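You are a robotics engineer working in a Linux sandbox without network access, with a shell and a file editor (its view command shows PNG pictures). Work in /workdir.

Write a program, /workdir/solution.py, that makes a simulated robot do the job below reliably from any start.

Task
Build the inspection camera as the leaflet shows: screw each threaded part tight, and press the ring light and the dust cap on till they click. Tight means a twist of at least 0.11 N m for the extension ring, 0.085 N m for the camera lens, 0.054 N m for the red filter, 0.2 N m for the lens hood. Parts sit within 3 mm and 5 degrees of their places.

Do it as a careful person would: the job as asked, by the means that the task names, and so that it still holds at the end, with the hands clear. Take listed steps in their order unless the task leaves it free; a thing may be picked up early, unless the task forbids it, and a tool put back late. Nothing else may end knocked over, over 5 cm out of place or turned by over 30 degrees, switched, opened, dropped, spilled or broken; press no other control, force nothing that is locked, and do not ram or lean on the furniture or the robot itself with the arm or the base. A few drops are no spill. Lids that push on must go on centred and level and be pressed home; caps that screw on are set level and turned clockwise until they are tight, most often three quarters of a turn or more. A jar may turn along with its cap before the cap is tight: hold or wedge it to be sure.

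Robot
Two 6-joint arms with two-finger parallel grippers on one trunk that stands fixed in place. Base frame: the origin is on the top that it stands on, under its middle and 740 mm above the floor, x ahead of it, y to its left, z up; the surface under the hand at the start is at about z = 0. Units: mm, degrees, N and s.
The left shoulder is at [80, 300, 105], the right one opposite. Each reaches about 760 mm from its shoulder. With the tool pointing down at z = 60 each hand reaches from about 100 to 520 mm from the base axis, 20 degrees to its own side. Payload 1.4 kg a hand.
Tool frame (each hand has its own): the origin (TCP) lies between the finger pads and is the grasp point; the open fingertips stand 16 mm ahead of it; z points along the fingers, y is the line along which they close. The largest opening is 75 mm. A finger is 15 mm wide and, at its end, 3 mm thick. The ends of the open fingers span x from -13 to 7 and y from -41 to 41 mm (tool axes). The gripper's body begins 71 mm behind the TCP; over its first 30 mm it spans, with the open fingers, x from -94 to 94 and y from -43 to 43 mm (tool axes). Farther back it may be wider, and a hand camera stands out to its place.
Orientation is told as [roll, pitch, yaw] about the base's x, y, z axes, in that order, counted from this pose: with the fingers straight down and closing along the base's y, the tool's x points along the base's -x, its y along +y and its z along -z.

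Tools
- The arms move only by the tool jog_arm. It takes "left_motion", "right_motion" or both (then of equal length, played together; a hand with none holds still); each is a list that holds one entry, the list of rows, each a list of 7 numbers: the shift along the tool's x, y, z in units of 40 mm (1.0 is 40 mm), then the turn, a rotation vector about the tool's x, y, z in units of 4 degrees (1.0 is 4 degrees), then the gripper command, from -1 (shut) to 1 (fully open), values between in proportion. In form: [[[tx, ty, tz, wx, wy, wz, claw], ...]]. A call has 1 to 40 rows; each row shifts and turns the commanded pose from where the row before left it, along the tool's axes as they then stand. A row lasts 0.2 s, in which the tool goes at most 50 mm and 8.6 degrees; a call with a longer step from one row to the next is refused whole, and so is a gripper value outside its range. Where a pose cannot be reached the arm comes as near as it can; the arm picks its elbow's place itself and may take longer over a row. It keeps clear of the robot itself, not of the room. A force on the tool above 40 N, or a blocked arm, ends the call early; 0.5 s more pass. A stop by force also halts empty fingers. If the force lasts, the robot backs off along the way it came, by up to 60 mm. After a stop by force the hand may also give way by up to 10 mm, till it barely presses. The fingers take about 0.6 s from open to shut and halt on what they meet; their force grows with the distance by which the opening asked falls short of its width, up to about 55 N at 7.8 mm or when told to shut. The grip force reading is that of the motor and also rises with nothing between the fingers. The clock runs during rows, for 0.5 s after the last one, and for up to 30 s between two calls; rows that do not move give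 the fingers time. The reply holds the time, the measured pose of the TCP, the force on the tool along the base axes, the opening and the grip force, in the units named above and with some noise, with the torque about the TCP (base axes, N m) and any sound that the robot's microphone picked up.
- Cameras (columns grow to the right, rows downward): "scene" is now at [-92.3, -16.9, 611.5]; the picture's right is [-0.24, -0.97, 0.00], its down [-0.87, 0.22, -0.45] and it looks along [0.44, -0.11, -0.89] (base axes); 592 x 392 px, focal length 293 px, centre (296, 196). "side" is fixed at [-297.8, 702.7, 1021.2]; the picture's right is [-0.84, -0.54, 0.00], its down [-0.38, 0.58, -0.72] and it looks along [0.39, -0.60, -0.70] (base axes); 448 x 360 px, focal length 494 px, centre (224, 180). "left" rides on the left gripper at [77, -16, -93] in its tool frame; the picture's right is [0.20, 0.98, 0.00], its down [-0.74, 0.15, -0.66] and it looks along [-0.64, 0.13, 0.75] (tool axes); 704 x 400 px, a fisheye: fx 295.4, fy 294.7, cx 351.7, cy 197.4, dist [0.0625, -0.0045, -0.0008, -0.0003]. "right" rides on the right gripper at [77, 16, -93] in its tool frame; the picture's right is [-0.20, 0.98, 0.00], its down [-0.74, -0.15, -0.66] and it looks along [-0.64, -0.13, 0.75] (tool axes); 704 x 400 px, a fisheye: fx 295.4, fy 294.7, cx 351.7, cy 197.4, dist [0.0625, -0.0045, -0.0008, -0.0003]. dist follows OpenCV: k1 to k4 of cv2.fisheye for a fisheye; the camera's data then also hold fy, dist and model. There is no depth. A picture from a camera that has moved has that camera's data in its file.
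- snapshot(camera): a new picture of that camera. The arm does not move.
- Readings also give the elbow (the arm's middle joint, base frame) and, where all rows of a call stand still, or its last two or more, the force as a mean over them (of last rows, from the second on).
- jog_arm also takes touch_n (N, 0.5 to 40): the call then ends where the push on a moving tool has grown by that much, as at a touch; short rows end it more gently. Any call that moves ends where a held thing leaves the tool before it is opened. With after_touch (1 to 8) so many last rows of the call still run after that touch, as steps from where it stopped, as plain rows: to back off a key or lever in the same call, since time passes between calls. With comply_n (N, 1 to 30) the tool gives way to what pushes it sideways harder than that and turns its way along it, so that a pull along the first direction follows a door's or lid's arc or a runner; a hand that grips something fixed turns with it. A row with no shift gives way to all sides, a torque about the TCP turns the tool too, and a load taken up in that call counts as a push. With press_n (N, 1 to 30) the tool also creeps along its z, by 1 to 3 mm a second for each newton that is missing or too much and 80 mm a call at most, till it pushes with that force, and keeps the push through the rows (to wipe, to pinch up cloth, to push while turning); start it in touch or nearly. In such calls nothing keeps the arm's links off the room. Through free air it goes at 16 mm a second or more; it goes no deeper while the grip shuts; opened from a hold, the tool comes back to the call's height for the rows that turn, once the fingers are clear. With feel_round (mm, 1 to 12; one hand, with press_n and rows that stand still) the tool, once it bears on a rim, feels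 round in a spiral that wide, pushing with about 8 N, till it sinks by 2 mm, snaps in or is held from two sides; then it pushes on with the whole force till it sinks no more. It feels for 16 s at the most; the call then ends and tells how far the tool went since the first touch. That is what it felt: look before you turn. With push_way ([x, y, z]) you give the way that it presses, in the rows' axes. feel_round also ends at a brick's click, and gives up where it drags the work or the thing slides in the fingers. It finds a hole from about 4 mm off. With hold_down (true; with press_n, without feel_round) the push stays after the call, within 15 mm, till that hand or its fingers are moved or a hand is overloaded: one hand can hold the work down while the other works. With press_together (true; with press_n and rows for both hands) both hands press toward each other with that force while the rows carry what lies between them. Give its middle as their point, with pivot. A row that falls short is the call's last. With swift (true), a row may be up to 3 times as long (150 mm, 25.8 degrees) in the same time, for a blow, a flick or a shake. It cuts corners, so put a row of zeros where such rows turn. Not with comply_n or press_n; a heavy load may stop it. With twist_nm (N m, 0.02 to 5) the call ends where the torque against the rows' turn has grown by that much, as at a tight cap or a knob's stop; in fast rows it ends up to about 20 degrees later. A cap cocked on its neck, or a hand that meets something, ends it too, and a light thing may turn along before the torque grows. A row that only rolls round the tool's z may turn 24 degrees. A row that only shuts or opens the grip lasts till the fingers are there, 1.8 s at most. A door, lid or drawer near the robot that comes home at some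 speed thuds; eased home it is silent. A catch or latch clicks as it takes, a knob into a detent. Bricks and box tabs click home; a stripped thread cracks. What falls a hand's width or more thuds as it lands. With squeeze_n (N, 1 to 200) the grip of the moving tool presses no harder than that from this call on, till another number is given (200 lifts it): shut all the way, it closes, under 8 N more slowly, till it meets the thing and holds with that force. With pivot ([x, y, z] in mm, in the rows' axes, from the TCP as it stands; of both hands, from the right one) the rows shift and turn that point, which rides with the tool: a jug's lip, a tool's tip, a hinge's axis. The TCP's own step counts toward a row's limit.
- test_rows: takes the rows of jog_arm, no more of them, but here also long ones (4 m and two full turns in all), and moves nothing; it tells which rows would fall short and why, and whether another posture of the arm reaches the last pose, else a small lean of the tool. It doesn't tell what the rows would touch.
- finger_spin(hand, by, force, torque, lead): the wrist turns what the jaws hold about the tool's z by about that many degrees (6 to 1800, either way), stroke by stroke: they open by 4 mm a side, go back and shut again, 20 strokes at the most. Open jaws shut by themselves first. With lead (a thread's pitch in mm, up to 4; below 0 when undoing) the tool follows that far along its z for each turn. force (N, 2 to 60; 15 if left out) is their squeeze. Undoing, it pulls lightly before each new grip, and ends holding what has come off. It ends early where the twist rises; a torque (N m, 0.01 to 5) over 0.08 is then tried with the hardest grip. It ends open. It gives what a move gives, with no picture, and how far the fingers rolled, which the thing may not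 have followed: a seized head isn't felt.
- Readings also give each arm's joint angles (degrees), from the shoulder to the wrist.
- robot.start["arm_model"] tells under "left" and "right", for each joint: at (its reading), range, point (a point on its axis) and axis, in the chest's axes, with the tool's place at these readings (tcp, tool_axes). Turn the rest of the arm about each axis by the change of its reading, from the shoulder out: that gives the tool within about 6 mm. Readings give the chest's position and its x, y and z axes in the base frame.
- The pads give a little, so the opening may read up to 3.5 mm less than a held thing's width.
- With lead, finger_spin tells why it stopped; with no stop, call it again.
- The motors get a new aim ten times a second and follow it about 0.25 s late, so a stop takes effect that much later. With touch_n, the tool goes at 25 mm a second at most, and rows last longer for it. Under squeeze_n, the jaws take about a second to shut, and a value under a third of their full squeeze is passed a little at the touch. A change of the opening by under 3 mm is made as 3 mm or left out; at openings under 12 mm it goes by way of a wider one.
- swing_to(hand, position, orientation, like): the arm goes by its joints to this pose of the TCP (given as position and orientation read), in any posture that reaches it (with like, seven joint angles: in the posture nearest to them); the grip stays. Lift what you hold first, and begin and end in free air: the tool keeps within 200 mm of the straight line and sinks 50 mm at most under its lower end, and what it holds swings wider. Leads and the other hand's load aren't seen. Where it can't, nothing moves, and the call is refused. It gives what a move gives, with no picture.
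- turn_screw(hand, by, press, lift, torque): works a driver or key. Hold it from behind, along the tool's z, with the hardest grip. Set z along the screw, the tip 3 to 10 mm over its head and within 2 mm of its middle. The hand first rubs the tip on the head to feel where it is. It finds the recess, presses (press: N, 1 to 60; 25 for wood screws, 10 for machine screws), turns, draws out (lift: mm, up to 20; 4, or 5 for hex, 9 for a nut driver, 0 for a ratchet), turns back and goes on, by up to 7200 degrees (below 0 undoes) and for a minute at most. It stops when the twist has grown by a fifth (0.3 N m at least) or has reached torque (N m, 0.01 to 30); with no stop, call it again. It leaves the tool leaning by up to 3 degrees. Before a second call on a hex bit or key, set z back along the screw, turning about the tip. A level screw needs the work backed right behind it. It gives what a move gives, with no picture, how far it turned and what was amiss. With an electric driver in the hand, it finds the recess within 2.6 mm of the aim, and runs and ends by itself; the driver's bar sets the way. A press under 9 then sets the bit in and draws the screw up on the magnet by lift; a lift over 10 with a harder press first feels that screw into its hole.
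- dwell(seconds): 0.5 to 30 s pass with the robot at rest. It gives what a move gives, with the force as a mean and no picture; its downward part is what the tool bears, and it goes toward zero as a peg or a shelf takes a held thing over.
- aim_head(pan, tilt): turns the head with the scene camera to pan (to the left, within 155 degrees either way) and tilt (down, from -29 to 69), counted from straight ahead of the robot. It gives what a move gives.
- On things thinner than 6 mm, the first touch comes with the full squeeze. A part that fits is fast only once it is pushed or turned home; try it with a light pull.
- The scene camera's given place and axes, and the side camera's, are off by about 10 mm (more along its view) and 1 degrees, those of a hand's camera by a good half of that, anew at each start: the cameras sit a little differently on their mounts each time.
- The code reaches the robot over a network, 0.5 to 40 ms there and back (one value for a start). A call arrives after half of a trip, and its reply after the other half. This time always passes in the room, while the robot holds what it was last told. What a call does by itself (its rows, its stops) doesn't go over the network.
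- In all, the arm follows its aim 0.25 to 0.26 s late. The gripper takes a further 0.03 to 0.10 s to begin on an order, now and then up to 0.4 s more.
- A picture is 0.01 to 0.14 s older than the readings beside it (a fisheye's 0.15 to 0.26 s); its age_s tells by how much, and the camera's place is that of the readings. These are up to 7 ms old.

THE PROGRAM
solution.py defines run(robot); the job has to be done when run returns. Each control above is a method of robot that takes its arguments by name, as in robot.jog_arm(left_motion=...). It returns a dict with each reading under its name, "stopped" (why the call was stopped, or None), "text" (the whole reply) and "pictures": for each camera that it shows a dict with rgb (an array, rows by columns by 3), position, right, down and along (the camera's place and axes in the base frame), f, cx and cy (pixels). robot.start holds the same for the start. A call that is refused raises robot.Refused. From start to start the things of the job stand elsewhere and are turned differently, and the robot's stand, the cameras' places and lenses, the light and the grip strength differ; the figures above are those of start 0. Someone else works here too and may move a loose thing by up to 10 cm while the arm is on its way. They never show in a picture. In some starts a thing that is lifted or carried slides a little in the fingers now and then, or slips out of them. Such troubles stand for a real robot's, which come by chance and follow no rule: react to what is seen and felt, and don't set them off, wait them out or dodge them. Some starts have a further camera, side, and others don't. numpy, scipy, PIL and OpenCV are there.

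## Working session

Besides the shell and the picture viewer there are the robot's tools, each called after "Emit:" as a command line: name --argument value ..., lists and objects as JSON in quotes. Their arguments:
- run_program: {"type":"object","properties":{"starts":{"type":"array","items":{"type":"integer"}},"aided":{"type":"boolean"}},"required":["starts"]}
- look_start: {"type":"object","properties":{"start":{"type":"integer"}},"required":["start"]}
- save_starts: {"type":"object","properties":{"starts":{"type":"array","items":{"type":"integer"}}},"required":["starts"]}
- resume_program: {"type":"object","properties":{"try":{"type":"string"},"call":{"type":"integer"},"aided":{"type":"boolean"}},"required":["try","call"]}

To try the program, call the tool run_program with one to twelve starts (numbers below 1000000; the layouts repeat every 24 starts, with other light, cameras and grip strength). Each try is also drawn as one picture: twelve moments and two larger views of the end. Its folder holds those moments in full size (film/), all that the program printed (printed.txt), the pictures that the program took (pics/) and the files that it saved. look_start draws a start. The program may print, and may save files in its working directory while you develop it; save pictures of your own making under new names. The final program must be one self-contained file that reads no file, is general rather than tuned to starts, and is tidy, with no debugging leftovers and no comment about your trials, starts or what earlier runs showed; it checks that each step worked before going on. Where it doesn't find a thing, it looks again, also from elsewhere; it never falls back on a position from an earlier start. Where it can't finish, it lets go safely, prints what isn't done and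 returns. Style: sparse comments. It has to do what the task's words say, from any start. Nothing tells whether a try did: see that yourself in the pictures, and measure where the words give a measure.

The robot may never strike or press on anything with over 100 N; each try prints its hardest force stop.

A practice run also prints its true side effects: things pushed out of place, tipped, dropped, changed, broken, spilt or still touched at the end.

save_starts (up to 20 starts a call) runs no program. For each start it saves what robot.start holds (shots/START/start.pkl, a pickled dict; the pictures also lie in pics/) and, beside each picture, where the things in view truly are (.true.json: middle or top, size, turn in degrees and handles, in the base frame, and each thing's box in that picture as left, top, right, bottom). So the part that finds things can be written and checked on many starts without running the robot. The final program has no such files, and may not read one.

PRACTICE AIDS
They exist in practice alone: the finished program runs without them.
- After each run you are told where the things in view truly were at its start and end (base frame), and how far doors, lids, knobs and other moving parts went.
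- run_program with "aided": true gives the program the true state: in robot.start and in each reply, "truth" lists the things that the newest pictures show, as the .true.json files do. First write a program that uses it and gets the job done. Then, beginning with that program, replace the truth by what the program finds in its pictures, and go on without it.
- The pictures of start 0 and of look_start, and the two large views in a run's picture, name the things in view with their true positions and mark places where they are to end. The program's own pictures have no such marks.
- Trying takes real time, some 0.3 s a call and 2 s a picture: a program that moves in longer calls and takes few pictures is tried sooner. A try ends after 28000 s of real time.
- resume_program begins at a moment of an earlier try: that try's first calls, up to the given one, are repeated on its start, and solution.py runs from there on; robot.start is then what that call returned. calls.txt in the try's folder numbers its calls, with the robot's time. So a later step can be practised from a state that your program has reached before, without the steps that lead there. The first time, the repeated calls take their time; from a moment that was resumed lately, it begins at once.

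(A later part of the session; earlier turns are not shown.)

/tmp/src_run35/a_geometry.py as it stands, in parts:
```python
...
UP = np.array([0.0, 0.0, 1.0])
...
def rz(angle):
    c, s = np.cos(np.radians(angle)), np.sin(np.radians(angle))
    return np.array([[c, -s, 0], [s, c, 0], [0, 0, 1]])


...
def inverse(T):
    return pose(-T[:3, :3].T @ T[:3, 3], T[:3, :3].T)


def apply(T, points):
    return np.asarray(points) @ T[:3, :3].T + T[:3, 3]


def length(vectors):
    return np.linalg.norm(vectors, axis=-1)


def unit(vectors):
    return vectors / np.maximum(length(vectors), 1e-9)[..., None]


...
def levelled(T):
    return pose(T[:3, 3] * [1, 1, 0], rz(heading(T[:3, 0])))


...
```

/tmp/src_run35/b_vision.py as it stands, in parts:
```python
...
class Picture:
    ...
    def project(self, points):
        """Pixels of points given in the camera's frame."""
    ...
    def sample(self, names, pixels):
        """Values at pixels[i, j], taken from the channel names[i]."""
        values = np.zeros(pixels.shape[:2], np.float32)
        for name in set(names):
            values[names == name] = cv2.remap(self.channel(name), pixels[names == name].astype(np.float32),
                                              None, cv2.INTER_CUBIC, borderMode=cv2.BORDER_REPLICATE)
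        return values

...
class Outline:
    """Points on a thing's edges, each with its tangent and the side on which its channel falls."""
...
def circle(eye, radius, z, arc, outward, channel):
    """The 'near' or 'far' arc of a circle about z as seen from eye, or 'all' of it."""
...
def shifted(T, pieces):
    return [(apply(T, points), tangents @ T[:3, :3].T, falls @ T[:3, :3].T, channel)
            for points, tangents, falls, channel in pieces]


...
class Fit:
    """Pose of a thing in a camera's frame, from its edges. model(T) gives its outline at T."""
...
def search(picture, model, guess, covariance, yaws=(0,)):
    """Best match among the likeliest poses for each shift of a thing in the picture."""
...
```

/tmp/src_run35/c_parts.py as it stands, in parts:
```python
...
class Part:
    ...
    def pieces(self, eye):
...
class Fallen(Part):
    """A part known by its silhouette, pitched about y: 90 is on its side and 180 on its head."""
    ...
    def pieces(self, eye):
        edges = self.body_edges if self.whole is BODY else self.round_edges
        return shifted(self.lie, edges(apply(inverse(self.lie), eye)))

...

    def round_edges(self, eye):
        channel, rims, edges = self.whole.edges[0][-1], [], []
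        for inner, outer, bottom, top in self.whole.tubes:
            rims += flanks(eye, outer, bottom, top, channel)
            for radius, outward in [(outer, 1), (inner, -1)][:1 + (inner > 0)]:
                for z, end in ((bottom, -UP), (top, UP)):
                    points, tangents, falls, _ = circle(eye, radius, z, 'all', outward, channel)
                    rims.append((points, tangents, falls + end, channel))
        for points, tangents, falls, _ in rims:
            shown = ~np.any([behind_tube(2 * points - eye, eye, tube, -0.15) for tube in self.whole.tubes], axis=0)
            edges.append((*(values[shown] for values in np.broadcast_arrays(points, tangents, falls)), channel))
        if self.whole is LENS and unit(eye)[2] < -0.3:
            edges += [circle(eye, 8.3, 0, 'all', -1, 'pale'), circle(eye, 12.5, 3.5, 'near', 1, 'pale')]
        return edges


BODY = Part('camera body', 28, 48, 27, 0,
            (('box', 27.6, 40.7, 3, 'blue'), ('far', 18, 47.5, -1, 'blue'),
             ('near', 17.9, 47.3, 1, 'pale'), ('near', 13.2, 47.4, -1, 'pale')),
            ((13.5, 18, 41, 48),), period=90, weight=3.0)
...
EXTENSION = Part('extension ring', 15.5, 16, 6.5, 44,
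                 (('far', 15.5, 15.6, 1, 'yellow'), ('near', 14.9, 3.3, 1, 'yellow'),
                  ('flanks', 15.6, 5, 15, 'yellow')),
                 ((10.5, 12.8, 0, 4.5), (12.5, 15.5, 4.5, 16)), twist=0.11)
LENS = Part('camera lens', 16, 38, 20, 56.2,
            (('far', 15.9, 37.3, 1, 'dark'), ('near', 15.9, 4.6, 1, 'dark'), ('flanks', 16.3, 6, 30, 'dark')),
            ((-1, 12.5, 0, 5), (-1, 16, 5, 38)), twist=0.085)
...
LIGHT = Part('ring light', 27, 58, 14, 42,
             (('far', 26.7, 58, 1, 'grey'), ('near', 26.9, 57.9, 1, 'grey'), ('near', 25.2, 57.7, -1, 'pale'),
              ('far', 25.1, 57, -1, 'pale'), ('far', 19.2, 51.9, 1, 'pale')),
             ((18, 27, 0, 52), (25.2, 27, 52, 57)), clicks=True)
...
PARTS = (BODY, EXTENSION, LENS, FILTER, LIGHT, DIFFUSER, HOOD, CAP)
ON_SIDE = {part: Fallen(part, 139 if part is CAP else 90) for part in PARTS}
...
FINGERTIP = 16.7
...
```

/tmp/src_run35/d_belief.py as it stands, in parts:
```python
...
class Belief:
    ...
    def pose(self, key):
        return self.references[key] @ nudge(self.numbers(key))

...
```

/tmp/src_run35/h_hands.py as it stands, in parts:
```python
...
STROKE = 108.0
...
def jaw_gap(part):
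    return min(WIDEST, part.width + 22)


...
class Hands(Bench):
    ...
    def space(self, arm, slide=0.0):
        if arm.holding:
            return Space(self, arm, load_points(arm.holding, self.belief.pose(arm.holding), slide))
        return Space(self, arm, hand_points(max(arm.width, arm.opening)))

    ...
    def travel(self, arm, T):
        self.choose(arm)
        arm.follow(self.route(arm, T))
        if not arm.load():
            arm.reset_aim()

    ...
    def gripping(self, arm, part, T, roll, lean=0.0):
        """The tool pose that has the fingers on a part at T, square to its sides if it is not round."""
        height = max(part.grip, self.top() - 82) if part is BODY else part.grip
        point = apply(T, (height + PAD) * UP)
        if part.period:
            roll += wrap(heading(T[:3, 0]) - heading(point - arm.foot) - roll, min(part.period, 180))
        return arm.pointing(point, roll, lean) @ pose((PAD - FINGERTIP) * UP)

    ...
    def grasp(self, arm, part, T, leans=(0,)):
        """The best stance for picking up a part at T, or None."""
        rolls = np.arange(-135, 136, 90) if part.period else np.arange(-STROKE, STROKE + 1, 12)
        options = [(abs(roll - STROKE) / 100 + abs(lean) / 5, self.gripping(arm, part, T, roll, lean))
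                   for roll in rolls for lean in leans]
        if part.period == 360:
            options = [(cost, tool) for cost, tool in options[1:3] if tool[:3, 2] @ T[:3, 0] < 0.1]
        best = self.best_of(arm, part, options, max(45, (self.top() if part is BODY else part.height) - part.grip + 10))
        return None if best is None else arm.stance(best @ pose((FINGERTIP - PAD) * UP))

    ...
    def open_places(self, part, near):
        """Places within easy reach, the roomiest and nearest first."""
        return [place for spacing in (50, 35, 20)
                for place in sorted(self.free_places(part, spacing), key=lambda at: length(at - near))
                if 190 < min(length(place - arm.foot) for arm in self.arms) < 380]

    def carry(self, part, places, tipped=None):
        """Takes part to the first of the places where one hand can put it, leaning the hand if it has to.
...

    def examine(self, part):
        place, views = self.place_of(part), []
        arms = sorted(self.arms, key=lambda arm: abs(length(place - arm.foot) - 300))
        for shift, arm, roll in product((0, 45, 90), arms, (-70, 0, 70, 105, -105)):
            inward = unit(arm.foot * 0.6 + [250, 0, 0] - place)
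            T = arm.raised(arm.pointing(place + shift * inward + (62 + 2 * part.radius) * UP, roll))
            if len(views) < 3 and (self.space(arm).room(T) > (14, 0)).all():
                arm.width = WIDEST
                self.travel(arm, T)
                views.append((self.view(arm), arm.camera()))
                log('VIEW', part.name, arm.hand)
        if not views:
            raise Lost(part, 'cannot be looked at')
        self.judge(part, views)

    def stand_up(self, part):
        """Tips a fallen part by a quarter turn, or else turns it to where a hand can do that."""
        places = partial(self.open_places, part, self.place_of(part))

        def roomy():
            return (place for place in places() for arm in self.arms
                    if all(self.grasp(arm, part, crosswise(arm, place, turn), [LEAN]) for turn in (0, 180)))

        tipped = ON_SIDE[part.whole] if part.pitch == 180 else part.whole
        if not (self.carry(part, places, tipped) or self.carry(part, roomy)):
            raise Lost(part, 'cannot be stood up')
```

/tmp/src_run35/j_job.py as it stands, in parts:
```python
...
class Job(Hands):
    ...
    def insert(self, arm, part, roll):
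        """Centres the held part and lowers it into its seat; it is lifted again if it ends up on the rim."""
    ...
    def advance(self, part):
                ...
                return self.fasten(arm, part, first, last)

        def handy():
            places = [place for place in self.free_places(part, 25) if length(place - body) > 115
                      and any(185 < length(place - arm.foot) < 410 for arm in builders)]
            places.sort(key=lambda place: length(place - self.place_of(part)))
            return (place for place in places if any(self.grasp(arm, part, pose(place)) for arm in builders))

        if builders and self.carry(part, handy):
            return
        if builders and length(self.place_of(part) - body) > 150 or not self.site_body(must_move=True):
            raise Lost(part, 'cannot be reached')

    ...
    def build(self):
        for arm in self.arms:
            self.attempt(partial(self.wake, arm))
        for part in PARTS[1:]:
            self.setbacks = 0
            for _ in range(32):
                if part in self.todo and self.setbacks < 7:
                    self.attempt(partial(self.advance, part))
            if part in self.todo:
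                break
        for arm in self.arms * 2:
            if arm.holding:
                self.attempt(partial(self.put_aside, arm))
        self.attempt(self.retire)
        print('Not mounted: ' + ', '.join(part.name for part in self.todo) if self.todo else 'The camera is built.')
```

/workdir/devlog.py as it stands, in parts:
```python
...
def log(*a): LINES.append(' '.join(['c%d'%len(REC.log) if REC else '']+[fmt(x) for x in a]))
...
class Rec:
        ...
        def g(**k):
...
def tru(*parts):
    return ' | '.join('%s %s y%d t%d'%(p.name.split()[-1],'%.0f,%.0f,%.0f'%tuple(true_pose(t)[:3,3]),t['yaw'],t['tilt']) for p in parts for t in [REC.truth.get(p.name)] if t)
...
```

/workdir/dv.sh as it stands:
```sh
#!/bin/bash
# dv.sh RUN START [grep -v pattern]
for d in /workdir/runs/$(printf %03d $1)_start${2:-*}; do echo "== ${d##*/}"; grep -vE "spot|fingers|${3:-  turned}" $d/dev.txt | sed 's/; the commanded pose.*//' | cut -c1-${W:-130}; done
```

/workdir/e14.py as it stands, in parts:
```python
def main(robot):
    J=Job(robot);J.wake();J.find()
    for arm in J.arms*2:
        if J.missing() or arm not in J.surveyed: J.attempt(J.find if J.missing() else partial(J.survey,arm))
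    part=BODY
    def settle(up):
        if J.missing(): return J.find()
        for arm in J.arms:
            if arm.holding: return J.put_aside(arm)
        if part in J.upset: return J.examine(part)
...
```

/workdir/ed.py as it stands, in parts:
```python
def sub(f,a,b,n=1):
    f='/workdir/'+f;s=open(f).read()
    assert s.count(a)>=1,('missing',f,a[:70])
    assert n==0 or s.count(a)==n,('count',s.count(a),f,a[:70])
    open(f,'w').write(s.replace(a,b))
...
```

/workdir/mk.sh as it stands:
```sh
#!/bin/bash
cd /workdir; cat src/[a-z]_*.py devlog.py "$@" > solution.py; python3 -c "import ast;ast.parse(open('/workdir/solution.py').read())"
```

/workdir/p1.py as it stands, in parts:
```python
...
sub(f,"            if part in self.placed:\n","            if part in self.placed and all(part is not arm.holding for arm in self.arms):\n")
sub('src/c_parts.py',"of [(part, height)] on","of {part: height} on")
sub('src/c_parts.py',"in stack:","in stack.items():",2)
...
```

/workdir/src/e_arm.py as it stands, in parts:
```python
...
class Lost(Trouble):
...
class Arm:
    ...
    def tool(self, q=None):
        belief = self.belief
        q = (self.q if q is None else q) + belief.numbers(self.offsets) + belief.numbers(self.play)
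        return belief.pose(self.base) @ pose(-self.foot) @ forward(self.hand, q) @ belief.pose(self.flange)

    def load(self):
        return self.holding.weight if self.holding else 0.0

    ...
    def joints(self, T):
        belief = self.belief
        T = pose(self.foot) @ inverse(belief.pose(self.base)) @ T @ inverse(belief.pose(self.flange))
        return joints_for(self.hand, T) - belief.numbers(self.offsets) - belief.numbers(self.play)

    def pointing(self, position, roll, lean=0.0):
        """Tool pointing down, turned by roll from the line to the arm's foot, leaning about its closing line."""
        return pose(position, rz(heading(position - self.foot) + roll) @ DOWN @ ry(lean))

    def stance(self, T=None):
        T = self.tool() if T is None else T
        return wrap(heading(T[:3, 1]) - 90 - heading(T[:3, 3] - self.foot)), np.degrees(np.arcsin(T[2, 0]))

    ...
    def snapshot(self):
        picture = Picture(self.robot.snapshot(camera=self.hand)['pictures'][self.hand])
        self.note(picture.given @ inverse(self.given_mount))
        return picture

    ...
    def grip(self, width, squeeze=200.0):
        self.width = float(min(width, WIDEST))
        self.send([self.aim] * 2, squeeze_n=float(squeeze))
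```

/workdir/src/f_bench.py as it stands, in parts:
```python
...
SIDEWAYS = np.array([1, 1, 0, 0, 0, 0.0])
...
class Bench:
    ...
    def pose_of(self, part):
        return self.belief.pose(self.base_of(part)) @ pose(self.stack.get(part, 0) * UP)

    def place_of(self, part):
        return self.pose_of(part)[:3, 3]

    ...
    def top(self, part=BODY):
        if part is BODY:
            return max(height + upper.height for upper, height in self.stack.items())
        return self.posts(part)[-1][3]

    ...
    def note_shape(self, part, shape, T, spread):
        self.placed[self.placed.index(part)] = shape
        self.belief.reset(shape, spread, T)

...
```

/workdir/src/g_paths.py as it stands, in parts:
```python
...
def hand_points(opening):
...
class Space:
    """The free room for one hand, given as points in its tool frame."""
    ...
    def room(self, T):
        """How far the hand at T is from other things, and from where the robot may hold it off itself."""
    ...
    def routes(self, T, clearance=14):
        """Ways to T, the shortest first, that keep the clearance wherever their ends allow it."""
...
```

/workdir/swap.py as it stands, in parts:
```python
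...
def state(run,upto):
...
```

View /workdir/v/a.png

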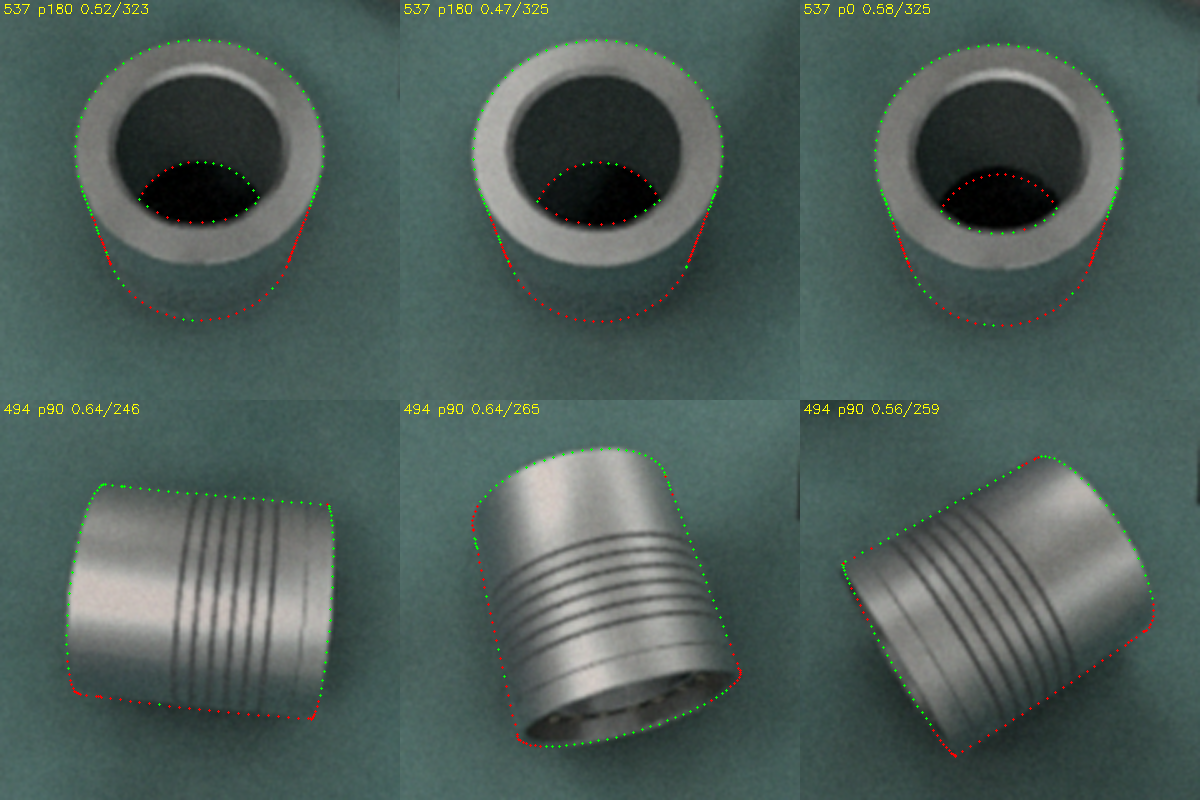

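```bash
cd /workdir && export OMP_NUM_THREADS=1 && cat > /tmp/q.py <<'E'
import sys;sys.path.insert(0,'/workdir')
from fr import *
from scipy.signal import find_peaks
for f in sorted(glob.glob('/tmp/views_*.pkl')):
  for v in pickle.load(open(f,'rb')):
    if v['name']!='ring light': continue
    pitch=int(round(v['truth']['tilt']/90))*90;s=Fallen(LIGHT,pitch);model=partial(stack_outline,{s:0})
    if pitch==180: model=lambda T:Outline(shifted(s.lie,[circle([1,0,0],27,0,'all',1,'grey')]))
    T=pose(v['place'],rz(v['truth']['yaw']-90));print(v['run'],v['c'],pitch,end=': ')
    for k,((d,cam),reach) in enumerate(zip(v['views'],(10,3,3))):
        p=Picture.__new__(Picture);vars(p).update(d,channels={})
        fit=Fit(p,model,search(p,model,inverse(cam)@T,np.diag(np.square(reach*SIDEWAYS))),np.diag(np.square([2,2,1,.5,.5,8])),(4,3,2,2));T=levelled(cam@fit.pose)
        W=fit.pose@s.lie;eye=inverse(W)[:3,3];u=unit(eye*[1,1,0])
        if pitch==90 and k!=1:
            z=np.arange(5,56,.1);px=p.project(apply(W,27*u+z[:,None]*UP));g=p.sample(np.array(['pale']),px[None])[0]
            print(z[find_peaks(-g,prominence=10)[0]].round(1),end=' ')
        if pitch==180:
            r=np.arange(12,24,.1);o=[]
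            for a in (0,90,180,270):
                px=p.project(apply(W,r[:,None]*(rz(a)@u)));g=p.sample(np.array(['pale']),px[None])[0];o.append(r[np.argmax(g[6:]-g[:-6])+3])
            print(np.round(o,1),end=' ')
    print()
E
python3 /tmp/q.py
```

```text
32.32 391 0: 
33.93 384 90: [ 5.6 12.9 16.9 20.9 24.8 28.8 32.9] [13.6 17.6 21.5 25.6 29.6 33.5] 
33.93 418 90: [ 5.7 12.9 16.9 20.8 24.8 28.8 32.8] [13.3 17.3 21.3 25.3 29.3 33.3] 
33.93 464 0: 
36.127 410 90: [13.2 17.2 21.1 25.  29.  33. ] [ 6.  13.2 17.2 21.1 25.1 29.1 33. ] 
36.127 494 90: [ 5.6 13.  17.  20.9 24.9 28.8 32.8] [12.5 16.5 20.5 24.5 28.5 32.5] 
36.127 537 180: [19.  18.2 17.7 18.2] [19.3 20.  17.2 18. ] [19.1 19.8 20.  18.2] 
36.127 562 180: [19.  18.  17.5 18.2] [19.5 20.  17.4 18.2] [19.2 19.6 19.3 18.3] 
36.127 587 180: [19.1 18.1 17.6 19.8] [19.3 20.  17.3 18.1] [18.8 19.9 19.5 18.2] 
36.127 612 180: [14.9 14.3 15.9 12.3] [22.3 12.3 16.4 20.7] [19.9 20.8 17.4 23.6] 
36.127 632 180: [13.3 21.7 12.3 20.7] [19.6 20.6 16.6 23. ] [15.6 22.2 12.8 23. ] 
```

```bash
cd /workdir && export OMP_NUM_THREADS=1 && python3 - <<'E'
from ed import *
C='src/c_parts.py'
sub(C,'''        edges = self.body_edges if self.whole is BODY else self.round_edges
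''','''        edges = {BODY: self.body_edges, LIGHT: self.light_edges}.get(self.whole, self.round_edges)
''')
sub(C,'''    def round_edges(self, eye):''','''    def light_edges(self, eye):
        """The ring light's wall mirrors the mat, so it is told by its end faces and the grooves near its top."""
        if self.pitch == 0:
            return LIGHT.pieces(eye)
        if self.pitch == 180:
            return [circle(eye, 26.9, 0, 'all', 1, 'grey'), circle(eye, 19.1, 0, 'near', -1, 'pale'),
                    circle(eye, 18.3, 1.7, 'far', -1, 'pale')]
        return self.round_edges(eye) + [(*circle(eye, 27, z - 0.7 * side, 'near', 1, 'pale')[:2], side * UP, 'pale')
                                        for z in (37, 41, 45) for side in (-1, 1)]

    def round_edges(self, eye):''')
E
timeout 560 python3 t_judge.py '3[2-6].*' | cut -c1-150
```

```text
32.32 391 0 -0.02 0.99 0:13.9 |  | 0:7.0 |  true 0 47 3.1s
32.85 153  90 60.13 0.83  | 60:7.4 60:6.1 -120:4.6 |  |  true 90 59 1.5s
32.85 193  0 -0.02 0.94 0:8.6 |  | 0:4.5 |  true 0 -13 1.5s
33.93 384 90 80.50 0.70  | 80:10.3 -99:8.0 80:6.8 -99:6.7 |  |  true 90 -99 2.7s
33.93 418 90 61.47 0.73  | 61:11.2 -118:3.5 |  |  true 90 -116 3.6s
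33.93 464 0 -0.01 1.00 0:14.1 |  | 0:7.6 |  true 0 -94 3.9s
33.93 588 ng 0 0.02 0.94 0:11.2 |  |  true 0 135 1.7s
33.96 74  0 15.89 0.88 15:11.9 15:9.2 31:4.3 77:3.4 |  | -164:4.6 -74:4.4 105:4.1 15:3.9 |  true 0 16 3.9s
34.101 486 ng 0 0.02 0.94 0:11.1 |  |  true 0 -102 2.3s
34.101 677 0.01 1.00 0:9.9 |  | 0:3.7 |  true 0 160 3.5s
36.123 279  90 -161.47 0.93  | -161:7.9 -161:6.7 -161:4.5 18:3.9 |  |  true 90 -161 3.0s
36.123 299  90 -161.58 0.92  | -161:7.7 -161:6.2 18:4.0 |  |  true 90 -161 2.4s
36.123 313  0 -0.00 0.49  |  |  |  true 90 -161 0.8s
LOST
36.123 329  90 -89.55 0.34  |  |  |  true 90 -161 1.5s
36.123 349  90 -161.47 0.91  | -161:7.6 -161:7.0 17:3.9 |  |  true 90 -161 2.2s
36.127 410 90 127.50 0.66  | 127:9.4 -52:7.5 |  |  true 90 -52 3.3s
36.127 494 90 145.54 0.69  | 145:9.9 -34:7.0 |  |  true 90 -35 2.4s
36.127 537 180 -0.03 0.97  |  | 0:10.3 |  true 180 127 2.5s
36.127 562 180 -0.03 0.98  |  | 0:10.4 |  true 180 127 2.7s
36.127 587 180 -0.04 0.97  |  | 0:10.3 |  true 180 127 2.5s
LOST
36.127 612 180 -0.00 0.09  |  |  |  true 180 127 4.4s
LOST
36.127 632 180 0.00 0.08  |  |  |  true 180 127 6.1s
```

```bash
cd /workdir && export OMP_NUM_THREADS=1 && cat > /tmp/q.py <<'E'
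import sys;sys.path.insert(0,'/workdir')
from swap import *
m,J=state('36.123',278);J.surveyed=J.arms[:]
s=m.ON_SIDE[m.LENS];P=J.place_of(m.LENS);J.note_shape(m.LENS,s,m.pose(P,m.rz(-161)),np.ones(6));print(P,J.place_of(m.FILTER),J.place_of(m.HOOD))
for drop in (None,m.FILTER):
    if drop: J.placed.remove(drop)
    for a in J.arms:
        for lean in (0,40,-40):
            for roll in (-45,45):
                T=J.gripping(a,s,J.pose_of(s),roll,lean);sp=m.Space(J,a,m.hand_points(m.jaw_gap(s)),[s])
                print(a.hand,lean,'roll %.0f'%a.stance(T)[0],'dir %.2f'%(T[:3,2]@J.pose_of(s)[:3,0]),sp.room(T),a.joints(T).round())
    print()
E
timeout 550 python3 /tmp/q.py | uniq
```

```text
Setback: the extension ring is not where it was
Setback: the camera lens has slipped out of the fingers
[162. 166.   0.] [157.45 210.18   0.01] [220.48  89.98  -0.05]
left 0 roll -108 dir 0.00 [ 0.99 -0.63] [ 64. -22. 145.  58.  90. -95.]
left 0 roll 72 dir 0.00 [ 1.36 17.77] [ 37. -14. 139.  56.  89.  58.]
left 40 roll -106 dir -0.64 [-32.3 -13. ] [ 98.   0. 146.  55. 125. -54.]
left 40 roll 69 dir 0.64 [ 2.37 32.79] [ 18.  21. 124.  71.  67.  32.]
left -40 roll -111 dir 0.64 [-100 -100] [  29.    2.  131.   77.   61. -137.]
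left -40 roll 74 dir -0.64 [  2.04 -10.6 ] [ 77. -19. 146.  59. 129. 100.]
right 0 roll -59 dir 0.00 [ 1.36 25.28] [73. 62. 32. 85. 88. 54.]
right 0 roll 121 dir 0.00 [-100 -100] [  82.   44.   65.   69.   89. -117.]
right 40 roll -58 dir 0.64 [-100 -100] [ 65.  81.  14. 114.  60.  37.]
right 40 roll 121 dir -0.64 [-18.76 -11.48] [  95.   37.   93.   36.  127. -108.]
right -40 roll -59 dir -0.64 [-42.34  -6.26] [ 86.  36.  82.  43. 124.  61.]
right -40 roll 122 dir 0.64 [-100 -100] [  70.   75.   14.  118.   59. -137.]

left 0 roll -108 dir 0.00 [31.47 -0.63] [ 64. -22. 145.  58.  90. -95.]
left 0 roll 72 dir 0.00 [33.52 17.77] [ 37. -14. 139.  56.  89.  58.]
left 40 roll -106 dir -0.64 [-32.3 -13. ] [ 98.   0. 146.  55. 125. -54.]
left 40 roll 69 dir 0.64 [21.38 32.79] [ 18.  21. 124.  71.  67.  32.]
left -40 roll -111 dir 0.64 [-100 -100] [  29.    2.  131.   77.   61. -137.]
left -40 roll 74 dir -0.64 [ 24.63 -10.6 ] [ 77. -19. 146.  59. 129. 100.]
right 0 roll -59 dir 0.00 [22.65 25.28] [73. 62. 32. 85. 88. 54.]
right 0 roll 121 dir 0.00 [-100 -100] [  82.   44.   65.   69.   89. -117.]
right 40 roll -58 dir 0.64 [-100 -100] [ 65.  81.  14. 114.  60.  37.]
right 40 roll 121 dir -0.64 [-18.76 -11.48] [  95.   37.   93.   36.  127. -108.]
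right -40 roll -59 dir -0.64 [-42.34  -6.26] [ 86.  36.  82.  43. 124.  61.]
right -40 roll 122 dir 0.64 [-100 -100] [  70.   75.   14.  118.   59. -137.]
```

```bash
cd /workdir && export OMP_NUM_THREADS=1 && python3 - <<'E'
from ed import *
H='src/h_hands.py'
sub(H,'''        rolls = np.arange(-135, 136, 90) if part.period else np.arange(-STROKE, STROKE + 1, 12)
''','''        rolls = {0: np.arange(-STROKE, STROKE + 1, 12), 90: (-135, -45, 45, 135), 360: (-45, 45)}[part.period]
''')
sub(H,'in options[1:3] if','in options if')
sub(H,'''    def examine(self, part):''','''    def make_room(self, part):
        """Moves away one neighbour that may be in the hand's way; the camera only if no other will do."""
        here = self.place_of(part)

        def apart(other):
            return [place for place in self.open_places(other, self.place_of(other)) if length(place - here) > 140]

        others = {other: length(self.place_of(other) - here) for other in self.placed
                  if other is not part and other not in self.upset}
        return any(self.carry(other, partial(apart, other))
                   for other in sorted(others, key=lambda other: (other is BODY, others[other])) if others[other] < 120)

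    def examine(self, part):''')
sub(H,'or self.carry(part, roomy)):','or self.carry(part, roomy) or self.make_room(part)):')
J='src/j_job.py'
sub(J,'''        if builders and self.carry(part, handy):
''','''        if builders and (self.carry(part, handy) or self.make_room(part)):
''')
sub(J,'range(32)','range(45)')
sub(J,'self.setbacks < 7','self.setbacks < 10')
E
python3 final.py; sed -i 's/J.wake();/[J.wake(a) for a in J.arms];/' e13.py e14.py; cat e14.py; grep -h "left the tool" -B4 -A3 runs/03[2-6]*/dev.txt | grep -E "TROUBLE|left the tool" | cut -c1-150 | head -40
```

```text
lines 1841 longest 120 over 120: 0
unused ['_', '__post_init__', 'run']
undefined set()
def main(robot):
    J=Job(robot);[J.wake(a) for a in J.arms];J.find()
    for arm in J.arms*2:
        if J.missing() or arm not in J.surveyed: J.attempt(J.find if J.missing() else partial(J.survey,arm))
    part=BODY
    def settle(up):
        if J.missing(): return J.find()
        for arm in J.arms:
            if arm.holding: return J.put_aside(arm)
        if part in J.upset: return J.examine(part)
        shape=[p for p in J.placed if p.whole is part][0]
        if up:
            if shape is part: return 'ok'
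            return J.stand_up(shape)
        if shape is ON_HEAD[part]: return 'ok'
        n[0]+=1
        if n[0]>3: return 'ok'
        if shape is not part:
            log('side')
            J.belief.references[shape]=J.belief.pose(shape)@pose(axes=rz(180));J.belief.mean[J.belief.slots[shape]]*=0
            flip=Fallen(BODY,90);flip.lie=pose(axes=rz(180))@flip.lie;flip.corners=flip.corners*[-1,-1,1]
            J.note_shape(shape,flip,J.belief.pose(shape),[3,3,.1,.05,.05,3]);shape=flip
        places=partial(J.open_places,shape,J.place_of(shape))
        J.carry(shape,places,ON_SIDE[part] if shape is part else ON_HEAD[part]) or J.carry(shape,lambda:(p for p in places() if length(p-J.place_of(shape))>90))
    for up in (0,1):
        n=[0];J.setbacks=0
        for _ in range(14):
            if J.setbacks>3 or J.attempt(partial(settle,up))=='ok': break
        log('RESULT',up,tru(part))
        if not up:
            for p in [p for p in J.placed if p.whole is part]: J.placed.remove(p)
            J.upset.add(part)
c365   ! jog_arm stopped in row 6 (right hand): the held thing left the tool; the commanded pose is now the measured one 
c366 TROUBLE the ring light is not where it was light 192,-334,0 y137 t0 | body 180,11,0 y-46 t0
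c133   ! jog_arm stopped in row 5 (right hand): the held thing left the tool; the commanded pose is now the measured one 
c134 TROUBLE the camera lens is not where it was lens 215,-18,-6 y149 t90 | body 314,-96,0 y68 t0
c364   ! jog_arm stopped in row 7 (right hand): the held thing left the tool; the commanded pose is now the measured one 
c365 TROUBLE the ring light is not where it was light 320,-33,-11 y-9 t90 | body 206,-27,0 y-2 t0
c399   ! jog_arm stopped in row 7 (right hand): the held thing left the tool; the commanded pose is now the measured one 
c400 TROUBLE the ring light is not where it was light 319,-53,-7 y-28 t90 | body 206,-27,0 y-2 t0
c566   ! jog_arm stopped in row 5 (left hand): the held thing left the tool; the commanded pose is now the measured one 
c567 TROUBLE the diffuser ring is not where it was ring 278,65,0 y-135 t0 | body 206,-27,0 y-2 t0
c53   ! jog_arm stopped in row 6 (right hand): the held thing left the tool; the commanded pose is now the measured one 
c54 TROUBLE the camera body is not where it was ring 168,156,0 y165 t0 | body 104,-42,0 y106 t0
c462   ! jog_arm stopped in row 7 (right hand): the held thing left the tool; the commanded pose is now the measured one 
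c463 TROUBLE the diffuser ring is not where it was ring 165,-173,0 y-12 t0 | body 160,-22,0 y-118 t0
c652   ! jog_arm stopped in row 15 (left hand): the held thing left the tool; the commanded pose is now the measured one {'heard': 'thud'}
c653 TROUBLE the dust cap is not where it was cap 212,175,0 y-110 t0 | body 175,-30,0 y-155 t0
c254   ! jog_arm stopped in row 6 (left hand): the held thing left the tool; the commanded pose is now the measured one 
c255 TROUBLE the camera lens has slipped out of the fingers lens 174,171,-5 y-71 t90 | body 145,39,0 y-127 t0
c387   ! jog_arm stopped in row 8 (left hand): the held thing left the tool; the commanded pose is now the measured one 
c388 TROUBLE the ring light has slipped out of the fingers light 170,90,-10 y38 t90 | body 285,184,0 y67 t0
c473   ! jog_arm stopped in row 7 (left hand): the held thing left the tool; the commanded pose is now the measured one 
c474 TROUBLE the ring light has slipped out of the fingers light 185,90,-9 y55 t90 | body 285,184,0 y67 t0
```

```bash
cd /workdir && cat > e15.py <<'E'
class Dropper(Job):
    def present(s,arm,roll):
        part=arm.holding
        if s.left.get(part,0):
            s.left[part]-=1;a,b=arm.tool()[:3,3],s.place_of(BODY);rng=s.rng
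            for _ in range(300):
                p=a+(b-a)*rng.uniform(0,0.9)+rng.normal(0,35,3);p[2]=part.grip+FINGERTIP+rng.uniform(22,45)
                T=arm.pointing(p,rng.uniform(-100,100),rng.choice([-1,1])*rng.uniform(*LEANS.get(part,(30,50))))
                if (s.space(arm).room(T)>(12,3)).all() and next(s.space(arm).routes(T),None):
                    s.travel(arm,T);arm.holding=None;arm.grip(75);arm.grip(75);log('DROPPED',tru(part));s.setbacks=0
                    raise Lost(part,'dropped')
        super().present(arm,roll)
LEANS={LIGHT:(50,62),LENS:(42,55),EXTENSION:(50,62)}
def main(robot):
    job=Dropper(robot);job.rng=np.random.default_rng(int(abs(robot.start['pictures']['scene']['position'][0])*1000));job.left=dict(DROPS)
    import builtins;real=builtins.print;builtins.print=lambda t:None if t.startswith('Setback') else real(t)
    try: job.build()
    finally: builtins.print=real
    robot.snapshot(camera='scene');log('END',tru(*PARTS))
DROPS={EXTENSION:1,LENS:2,LIGHT:2}
E
./mk.sh e15.py; cat > dr.sh <<'E'
#!/bin/bash
# dr.sh RUN : one line per drop
python3 - "$@" <<'P'
import glob,re,sys
for f in sorted(glob.glob('/workdir/runs/%03d_*/dev.txt'%int(sys.argv[1]))):
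    out=[]
    for l in open(f):
        w=l.split()
        if len(w)<2: continue
        if w[1]=='DROPPED': out.append('\n  %s %s %s %s:'%(w[0],w[2],w[3].rsplit(',',1)[0],w[5]))
        elif w[1]=='judged': m=re.search(r'judged \D+(\d+) \S+ (\S+).* t(\d+)',l);out.append('J%s/%s'%(m[1],m[3]) if m[1]!=m[3] else 'J'+m[1])
        elif w[1]=='picked': out.append('P'+w[3][:2]+w[-2].split('.')[0])
        elif w[1]=='MOUNTED' and out and not out[-1].startswith('OK'): out.append('OK')
        elif w[1]=='TROUBLE' and 'dropped' not in l: out.append('[%s %s]'%(w[0],re.sub(r' \w+ -?\d+,.*|\bthe ','',l.split('TROUBLE ')[1].strip())))
        elif w[1] in('CRASH','GONE','REFUSED') or 'leant' in l: out.append('<%s>'%' '.join(w[:3]))
    print(f.split('/')[-2][4:],re.sub(r'( P\w\w0 OK)+',' OK',' '.join(out)))
P
E
chmod +x dr.sh
```

```text
(no output)
```

Emit:
run_program --starts '[123,127,131,132,133,134,135,137]' --aided true

```text
start 123: the program ran to its end; ended at 1941 s after 1163 calls; force stops 0; side effects: none; picture: runs/037_start123/film.png
truly, at the start (base frame, mm): camera body middle [147.0, -59.0, 24.0], turned -84.0 degrees; diffuser ring middle [337.0, -222.0, 6.0], turned -43.0 degrees; extension ring middle [353.0, 204.0, 8.0], turned -16.0 degrees; camera lens middle [223.0, 209.0, 19.0], turned 4.0 degrees; red filter middle [159.0, 214.0, 6.0], turned -178.0 degrees; ring light middle [333.0, -85.0, 29.0], turned -64.0 degrees; lens hood middle [223.0, 94.0, 11.0], turned -133.0 degrees; dust cap middle [225.0, 1.0, 10.0], turned 90.0 degrees; leaflet middle [526.0, 46.0, 133.0], turned -90.0 degrees
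truly, at the end (base frame, mm): camera body middle [162.0, 33.0, 24.0], turned 123.0 degrees; diffuser ring middle [166.0, 36.0, 100.0], turned -69.0 degrees; extension ring middle [166.0, 35.0, 52.0], turned -130.0 degrees; camera lens middle [166.0, 35.0, 75.0], turned -162.0 degrees; red filter middle [166.0, 35.0, 97.0], turned 128.0 degrees; ring light middle [166.0, 35.0, 71.0], turned -20.0 degrees; lens hood middle [166.0, 35.0, 104.0], turned -64.0 degrees; dust cap middle [166.0, 35.0, 120.0], turned -26.0 degrees
The camera is built.

start 127: the program ran to its end; ended at 2119 s after 1228 calls; force stops 0; side effects: none; picture: runs/037_start127/film.png
truly, at the start (base frame, mm): camera body middle [271.0, 188.0, 24.0], turned -176.0 degrees; diffuser ring middle [284.0, -26.0, 6.0], turned 125.0 degrees; extension ring middle [365.0, 97.0, 8.0], turned -116.0 degrees; camera lens middle [284.0, -181.0, 19.0], turned -140.0 degrees; red filter middle [149.0, 87.0, 6.0], turned -143.0 degrees; ring light middle [182.0, -21.0, 29.0], turned -23.0 degrees; lens hood middle [283.0, -337.0, 11.0], turned 9.0 degrees; dust cap middle [405.0, -11.0, 10.0], turned -145.0 degrees; leaflet middle [572.0, -69.0, 133.0], turned -92.0 degrees
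truly, at the end (base frame, mm): camera body middle [263.0, 192.0, 24.0], turned 71.0 degrees; diffuser ring middle [267.0, 191.0, 100.0], turned 78.0 degrees; extension ring middle [267.0, 190.0, 52.0], turned -45.0 degrees; camera lens middle [267.0, 190.0, 75.0], turned -116.0 degrees; red filter middle [267.0, 190.0, 97.0], turned -168.0 degrees; ring light middle [267.0, 190.0, 71.0], turned 61.0 degrees; lens hood middle [267.0, 190.0, 104.0], turned 102.0 degrees; dust cap middle [267.0, 190.0, 120.0], turned 157.0 degrees
The camera is built.

start 131: the program ran to its end; ended at 2151 s after 1284 calls; force stops 0; side effects: none; picture: runs/037_start131/film.png
truly, at the start (base frame, mm): camera body middle [227.0, -155.0, 24.0], turned 9.0 degrees; diffuser ring middle [151.0, -432.0, 6.0], turned 141.0 degrees; extension ring middle [344.0, 173.0, 8.0], turned 132.0 degrees; camera lens middle [154.0, 129.0, 19.0], turned 13.0 degrees; red filter middle [232.0, 13.0, 6.0], turned 108.0 degrees; ring light middle [358.0, -352.0, 29.0], turned -99.0 degrees; lens hood middle [268.0, -247.0, 11.0], turned 3.0 degrees; dust cap middle [350.0, -266.0, 10.0], turned 9.0 degrees; leaflet middle [580.0, -44.0, 133.0], turned -88.0 degrees
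truly, at the end (base frame, mm): camera body middle [231.0, -166.0, 24.0], turned -108.0 degrees; diffuser ring middle [227.0, -165.0, 100.0], turned -168.0 degrees; extension ring middle [226.0, -165.0, 52.0], turned 25.0 degrees; camera lens middle [226.0, -165.0, 75.0], turned -9.0 degrees; red filter middle [226.0, -165.0, 97.0], turned 36.0 degrees; ring light middle [226.0, -165.0, 71.0], turned 35.0 degrees; lens hood middle [226.0, -165.0, 104.0], turned 119.0 degrees; dust cap middle [226.0, -165.0, 120.0], turned -31.0 degrees
The camera is built.

start 132: the program ran to its end; ended at 1692 s after 972 calls; force stops 0; side effects: none; picture: runs/037_start132/film.png
truly, at the start (base frame, mm): camera body middle [255.0, 134.0, 24.0], turned -47.0 degrees; diffuser ring middle [300.0, -299.0, 6.0], turned -57.0 degrees; extension ring middle [229.0, 39.0, 8.0], turned -79.0 degrees; camera lens middle [315.0, 263.0, 19.0], turned -61.0 degrees; red filter middle [8.0, 149.0, 6.0], turned 48.0 degrees; ring light middle [92.0, -111.0, 29.0], turned -140.0 degrees; lens hood middle [351.0, -117.0, 11.0], turned 142.0 degrees; dust cap middle [194.0, -86.0, 10.0], turned -65.0 degrees; leaflet middle [564.0, -96.0, 133.0], turned -96.0 degrees
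truly, at the end (base frame, mm): camera body middle [243.0, 124.0, 24.0], turned 147.0 degrees; diffuser ring middle [245.0, 127.0, 100.0], turned -79.0 degrees; extension ring middle [245.0, 128.0, 52.0], turned -82.0 degrees; camera lens middle [245.0, 128.0, 75.0], turned -161.0 degrees; red filter middle [245.0, 128.0, 97.0], turned 57.0 degrees; ring light middle [246.0, 128.0, 71.0], turned 87.0 degrees; lens hood middle [246.0, 128.0, 104.0], turned 132.0 degrees; dust cap middle [246.0, 128.0, 120.0], turned -110.0 degrees
The camera is built.

start 133: the program ran to its end; ended at 1650 s after 925 calls; force stops 0; side effects: none; picture: runs/037_start133/film.png
truly, at the start (base frame, mm): camera body middle [312.0, -97.0, 24.0], turned 94.0 degrees; diffuser ring middle [240.0, -293.0, 6.0], turned 172.0 degrees; extension ring middle [303.0, 69.0, 8.0], turned 18.0 degrees; camera lens middle [169.0, -43.0, 19.0], turned 122.0 degrees; red filter middle [343.0, 165.0, 6.0], turned 20.0 degrees; ring light middle [306.0, -185.0, 29.0], turned 129.0 degrees; lens hood middle [113.0, -161.0, 11.0], turned -88.0 degrees; dust cap middle [219.0, 104.0, 10.0], turned 6.0 degrees; leaflet middle [533.0, -14.0, 133.0], turned -94.0 degrees
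truly, at the end (base frame, mm): camera body middle [220.0, 2.0, 24.0], turned 5.0 degrees; diffuser ring middle [220.0, -3.0, 100.0], turned 163.0 degrees; extension ring middle [220.0, -3.0, 52.0], turned -98.0 degrees; camera lens middle [220.0, -3.0, 75.0], turned 97.0 degrees; red filter middle [220.0, -3.0, 97.0], turned -119.0 degrees; ring light middle [220.0, -3.0, 71.0], turned -132.0 degrees; lens hood middle [220.0, -3.0, 104.0], turned 42.0 degrees; dust cap middle [220.0, -3.0, 120.0], turned -54.0 degrees
The camera is built.

start 134: the program ran to its end; ended at 913 s after 544 calls; force stops 0; side effects: none; picture: runs/037_start134/film.png
truly, at the start (base frame, mm): camera body middle [206.0, -177.0, 24.0], turned 173.0 degrees; diffuser ring middle [246.0, -297.0, 6.0], turned -103.0 degrees; extension ring middle [281.0, -24.0, 8.0], turned 68.0 degrees; camera lens middle [256.0, -89.0, 19.0], turned -145.0 degrees; red filter middle [126.0, 143.0, 6.0], turned -66.0 degrees; ring light middle [115.0, -150.0, 29.0], turned -151.0 degrees; lens hood middle [353.0, -95.0, 11.0], turned -169.0 degrees; dust cap middle [219.0, 53.0, 10.0], turned -161.0 degrees; leaflet middle [546.0, -91.0, 133.0], turned -81.0 degrees
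truly, at the end (base frame, mm): camera body middle [207.0, -174.0, 24.0], turned 120.0 degrees; diffuser ring middle [246.0, -297.0, 6.0], turned -103.0 degrees; extension ring middle [211.0, -172.0, 52.0], turned 92.0 degrees; camera lens middle [402.0, 97.0, 16.0], turned 8.0 degrees; red filter middle [126.0, 143.0, 6.0], turned -66.0 degrees; ring light middle [115.0, -150.0, 29.0], turned -151.0 degrees; lens hood middle [353.0, -95.0, 11.0], turned -169.0 degrees; dust cap middle [219.0, 27.0, 10.0], turned 12.0 degrees
Not mounted: camera lens, red filter, ring light, diffuser ring, lens hood, dust cap

start 135: the program ran to its end; ended at 1898 s after 1076 calls; force stops 0; side effects: none; picture: runs/037_start135/film.png
truly, at the start (base frame, mm): camera body middle [278.0, 6.0, 24.0], turned 174.0 degrees; diffuser ring middle [268.0, -90.0, 6.0], turned 20.0 degrees; extension ring middle [383.0, 103.0, 8.0], turned 139.0 degrees; camera lens middle [312.0, 89.0, 19.0], turned 163.0 degrees; red filter middle [238.0, 112.0, 6.0], turned 123.0 degrees; ring light middle [411.0, -43.0, 29.0], turned -139.0 degrees; lens hood middle [115.0, 62.0, 11.0], turned -96.0 degrees; dust cap middle [190.0, 217.0, 10.0], turned -61.0 degrees; leaflet middle [576.0, 58.0, 133.0], turned -88.0 degrees
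truly, at the end (base frame, mm): camera body middle [216.0, 12.0, 24.0], turned 44.0 degrees; diffuser ring middle [219.0, 10.0, 100.0], turned 60.0 degrees; extension ring middle [219.0, 9.0, 52.0], turned 163.0 degrees; camera lens middle [219.0, 9.0, 75.0], turned -29.0 degrees; red filter middle [219.0, 9.0, 97.0], turned 86.0 degrees; ring light middle [219.0, 9.0, 71.0], turned 118.0 degrees; lens hood middle [219.0, 9.0, 104.0], turned 14.0 degrees; dust cap middle [219.0, 9.0, 120.0], turned -161.0 degrees
The camera is built.

start 137: the program ran to its end; ended at 1846 s after 1057 calls; force stops 0; side effects: none; picture: runs/037_start137/film.png
truly, at the start (base frame, mm): camera body middle [283.0, -20.0, 24.0], turned 150.0 degrees; diffuser ring middle [208.0, -261.0, 6.0], turned -109.0 degrees; extension ring middle [128.0, -67.0, 8.0], turned -32.0 degrees; camera lens middle [172.0, -134.0, 19.0], turned -33.0 degrees; red filter middle [362.0, -116.0, 6.0], turned 115.0 degrees; ring light middle [293.0, -204.0, 29.0], turned -49.0 degrees; lens hood middle [326.0, -310.0, 11.0], turned 102.0 degrees; dust cap middle [159.0, 0.0, 10.0], turned 176.0 degrees; leaflet middle [563.0, -65.0, 133.0], turned -92.0 degrees
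truly, at the end (base frame, mm): camera body middle [256.0, 75.0, 24.0], turned 91.0 degrees; diffuser ring middle [261.0, 75.0, 100.0], turned -55.0 degrees; extension ring middle [261.0, 75.0, 52.0], turned -179.0 degrees; camera lens middle [261.0, 75.0, 75.0], turned 29.0 degrees; red filter middle [261.0, 75.0, 97.0], turned -123.0 degrees; ring light middle [261.0, 75.0, 71.0], turned -79.0 degrees; lens hood middle [261.0, 75.0, 104.0], turned -136.0 degrees; dust cap middle [261.0, 75.0, 120.0], turned -159.0 degrees
The camera is built.
```

```bash
cd /workdir; cp -r src /tmp/src_run37; ./dr.sh 37 | cut -c1-420
```

```text
start123 Pbo0 Pri0 
  c75 ring 351,136 t180: J180 Pri-40 J0 OK Ple0 
  c312 lens 218,145 t89: J90/89 Pho0 Ple40 J0 Ple0 
  c414 lens 253,121 t90: J90 Ple0 J90/89 Ple40 J0 OK Pli0 
  c699 light 219,-133 t90: J90 [c731 ring light is not where it was] J90 [c760 ring light is not where it was] J180/90 [c780 ring light is not where it was] J90 Pli-40 J0 Pli0 
  c858 light 272,-82 t90: J90 Pli-40 J0 OK Pca30 OK
start127 Pri0 
  c52 ring 322,95 t0: J0 OK Ple0 Ple0 
  c226 lens 228,12 t90: J90 Ple0 J90 Ple40 J0 Ple0 
  c334 lens 358,80 t90: J90 Ple-40 <c367 GONE ring> J0 OK Pli0 
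  c610 light 205,35 t90: J90 <c640 GONE ring> [c640 ring light is not where it was] J90/0 [c681 diffuser ring is not where it was] J180/90 [c701 ring light is not where it was] J90/0 [c727 diffuser ring is not where it was] J180/90 [c747 ring light is not where it was] J90/0 [c767 diffuser ring is not where it was] J90 Pli-40 J0 J90/0 [c831 diffuser ring is not where it was] J0 Pli0 
  c873 light 236,87 t90: J90 Pli40 [c908 ring light has slipped out of fingers] J90 Pli40 J0 OK Pho0 OK
start131 Pri0 Pri0 
  c121 ring 242,150 t180: J180 Pri40 J0 Pri0 OK Ple0 
  c345 lens 155,90 t90: J90 Ple-40 J0 Ple0 
  c434 lens 159,-200 t180: J180 Ple0 J180 Ple40 J90 Ple-40 J0 OK Pli0 
  c827 light 219,-300 t180: J180 Pli40 J90 Pli0 J90 Pli40 J0 Pli0 
  c967 light 182,-60 t90: J90 Pli0 J90 Pli40 J0 OK
start132 Pri0 
  c48 ring 199,-29 t0: J0 OK Ple0 
  c188 lens 341,274 t90: J90 Ple0 J90 Ple40 [c257 camera lens has slipped out of fingers] J90 Ple40 J0 Ple0 
  c326 lens 365,335 t90: J90 Ple40 J0 OK Pli0 
  c602 light 145,137 t90: J90 Pli-40 J0 Pli0 
  c683 light 322,146 t0: J0 OK Pri0 OK Pho0 OK
start133 Pbo0 Pri0 
  c71 ring 294,20 t0: J0 OK Ple0 
  c213 lens 148,-52 t90: J90 Ple0 J90 Ple40 J0 Ple0 
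  c337 lens 259,116 t0: J0 OK Pli0 
  c589 light 298,-120 t90: J90 Pli-40 <c618 GONE body> J0 Pli0 
  c656 light 322,-217 t90: J90 Pli40 J0 OK
start134 Pri0 
  c49 ring 261,-132 t0: J0 Ple0 OK Ple0 
  c226 lens 282,6 t90: J90 Ple0 J90 Ple0 J90 Ple40 J0 Ple0 
  c365 lens 402,97 t90: J90 [c386 camera lens cannot be stood up] J90 [c398 camera lens is not where it was] J90 [c414 camera lens is not where it was] J90 [c437 camera lens cannot be stood up] J90 [c457 camera lens is not where it was] J90 [c477 camera lens is not where it was] J90 [c497 camera lens is not where it was] J90 [c517 camera lens is not where it was] J90 [c537 camera lens is not where it was]
start135 Pbo0 Pri0 
  c72 ring 301,8 t0: J0 OK Ple0 
  c211 lens 293,52 t90: J90 [c235 camera lens is not where it was] J90 Ple0 J90/89 Ple40 J0 Ple0 
  c356 lens 298,-70 t90: J90 Pri0 Ple40 J0 OK Pli0 
  c661 light 408,-30 t89: J90/89 Pli-40 [c696 ring light has slipped out of fingers] J90/89 Pli-40 J0 Pli0 
  c762 light 317,-131 t90: J90 Pli40 J0 OK Pri0 [c879 diffuser ring has slipped out of fingers] J0 OK
start137 Pbo0 Pri0 
  c68 ring 192,11 t0: J0 OK Ple0 
  c230 lens 200,-131 t90: J90 <c261 GONE filter> <c261 GONE light> [c261 something has been moved] Ple-40 J0 Ple0 
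  c335 lens 374,-296 t90: J90 Pho0 Ple40 J0 OK Pli0 
  c629 light 331,-57 t90: J90 Pbo0 Pli-40 J0 Pli0 Pli0 
  c749 light 291,-26 t90: J90 Pli-40 J0 OK Pri0 OK
```

```bash
cd /workdir && export OMP_NUM_THREADS=1 && W=170 ./dv.sh 37 123 '  turned|tested|VIEW' | awk '{n=substr($1,2)+0; if (n>699 && n<800) print}'; python3 fm.py "37.123:range(724,732) 37.123:[760] 37.127:[367,640] 37.133:[618] 37.137:[261]" 4 0.95 "10:330,190:520"
```

```text
c708 measured ring light 0.17 [5.31 -5.74 -1.92 5.54 4.03 -0.10]
c721 judged ring light 90 -169.01 0.75  | -169:11.3 -169:10.6 10:8.7 10:6.2 |  | light 219,-133,-11 y101 t90
c731 TROUBLE the ring light is not where it was light 219,-133,-11 y101 t90 | body 158,35,0 y150 t0
c751 judged ring light 90 -169.19 0.70  | -169:10.0 10:6.8 9:3.3 |  | light 219,-133,-11 y101 t90
c760 TROUBLE the ring light is not where it was light 219,-133,-11 y101 t90 | body 158,35,0 y150 t0
c780 judged ring light 180 0.00 0.08  |  |  | light 219,-133,-11 y101 t90
c780 TROUBLE the ring light is not where it was light 219,-133,-11 y101 t90 | body 158,35,0 y150 t0
8
```

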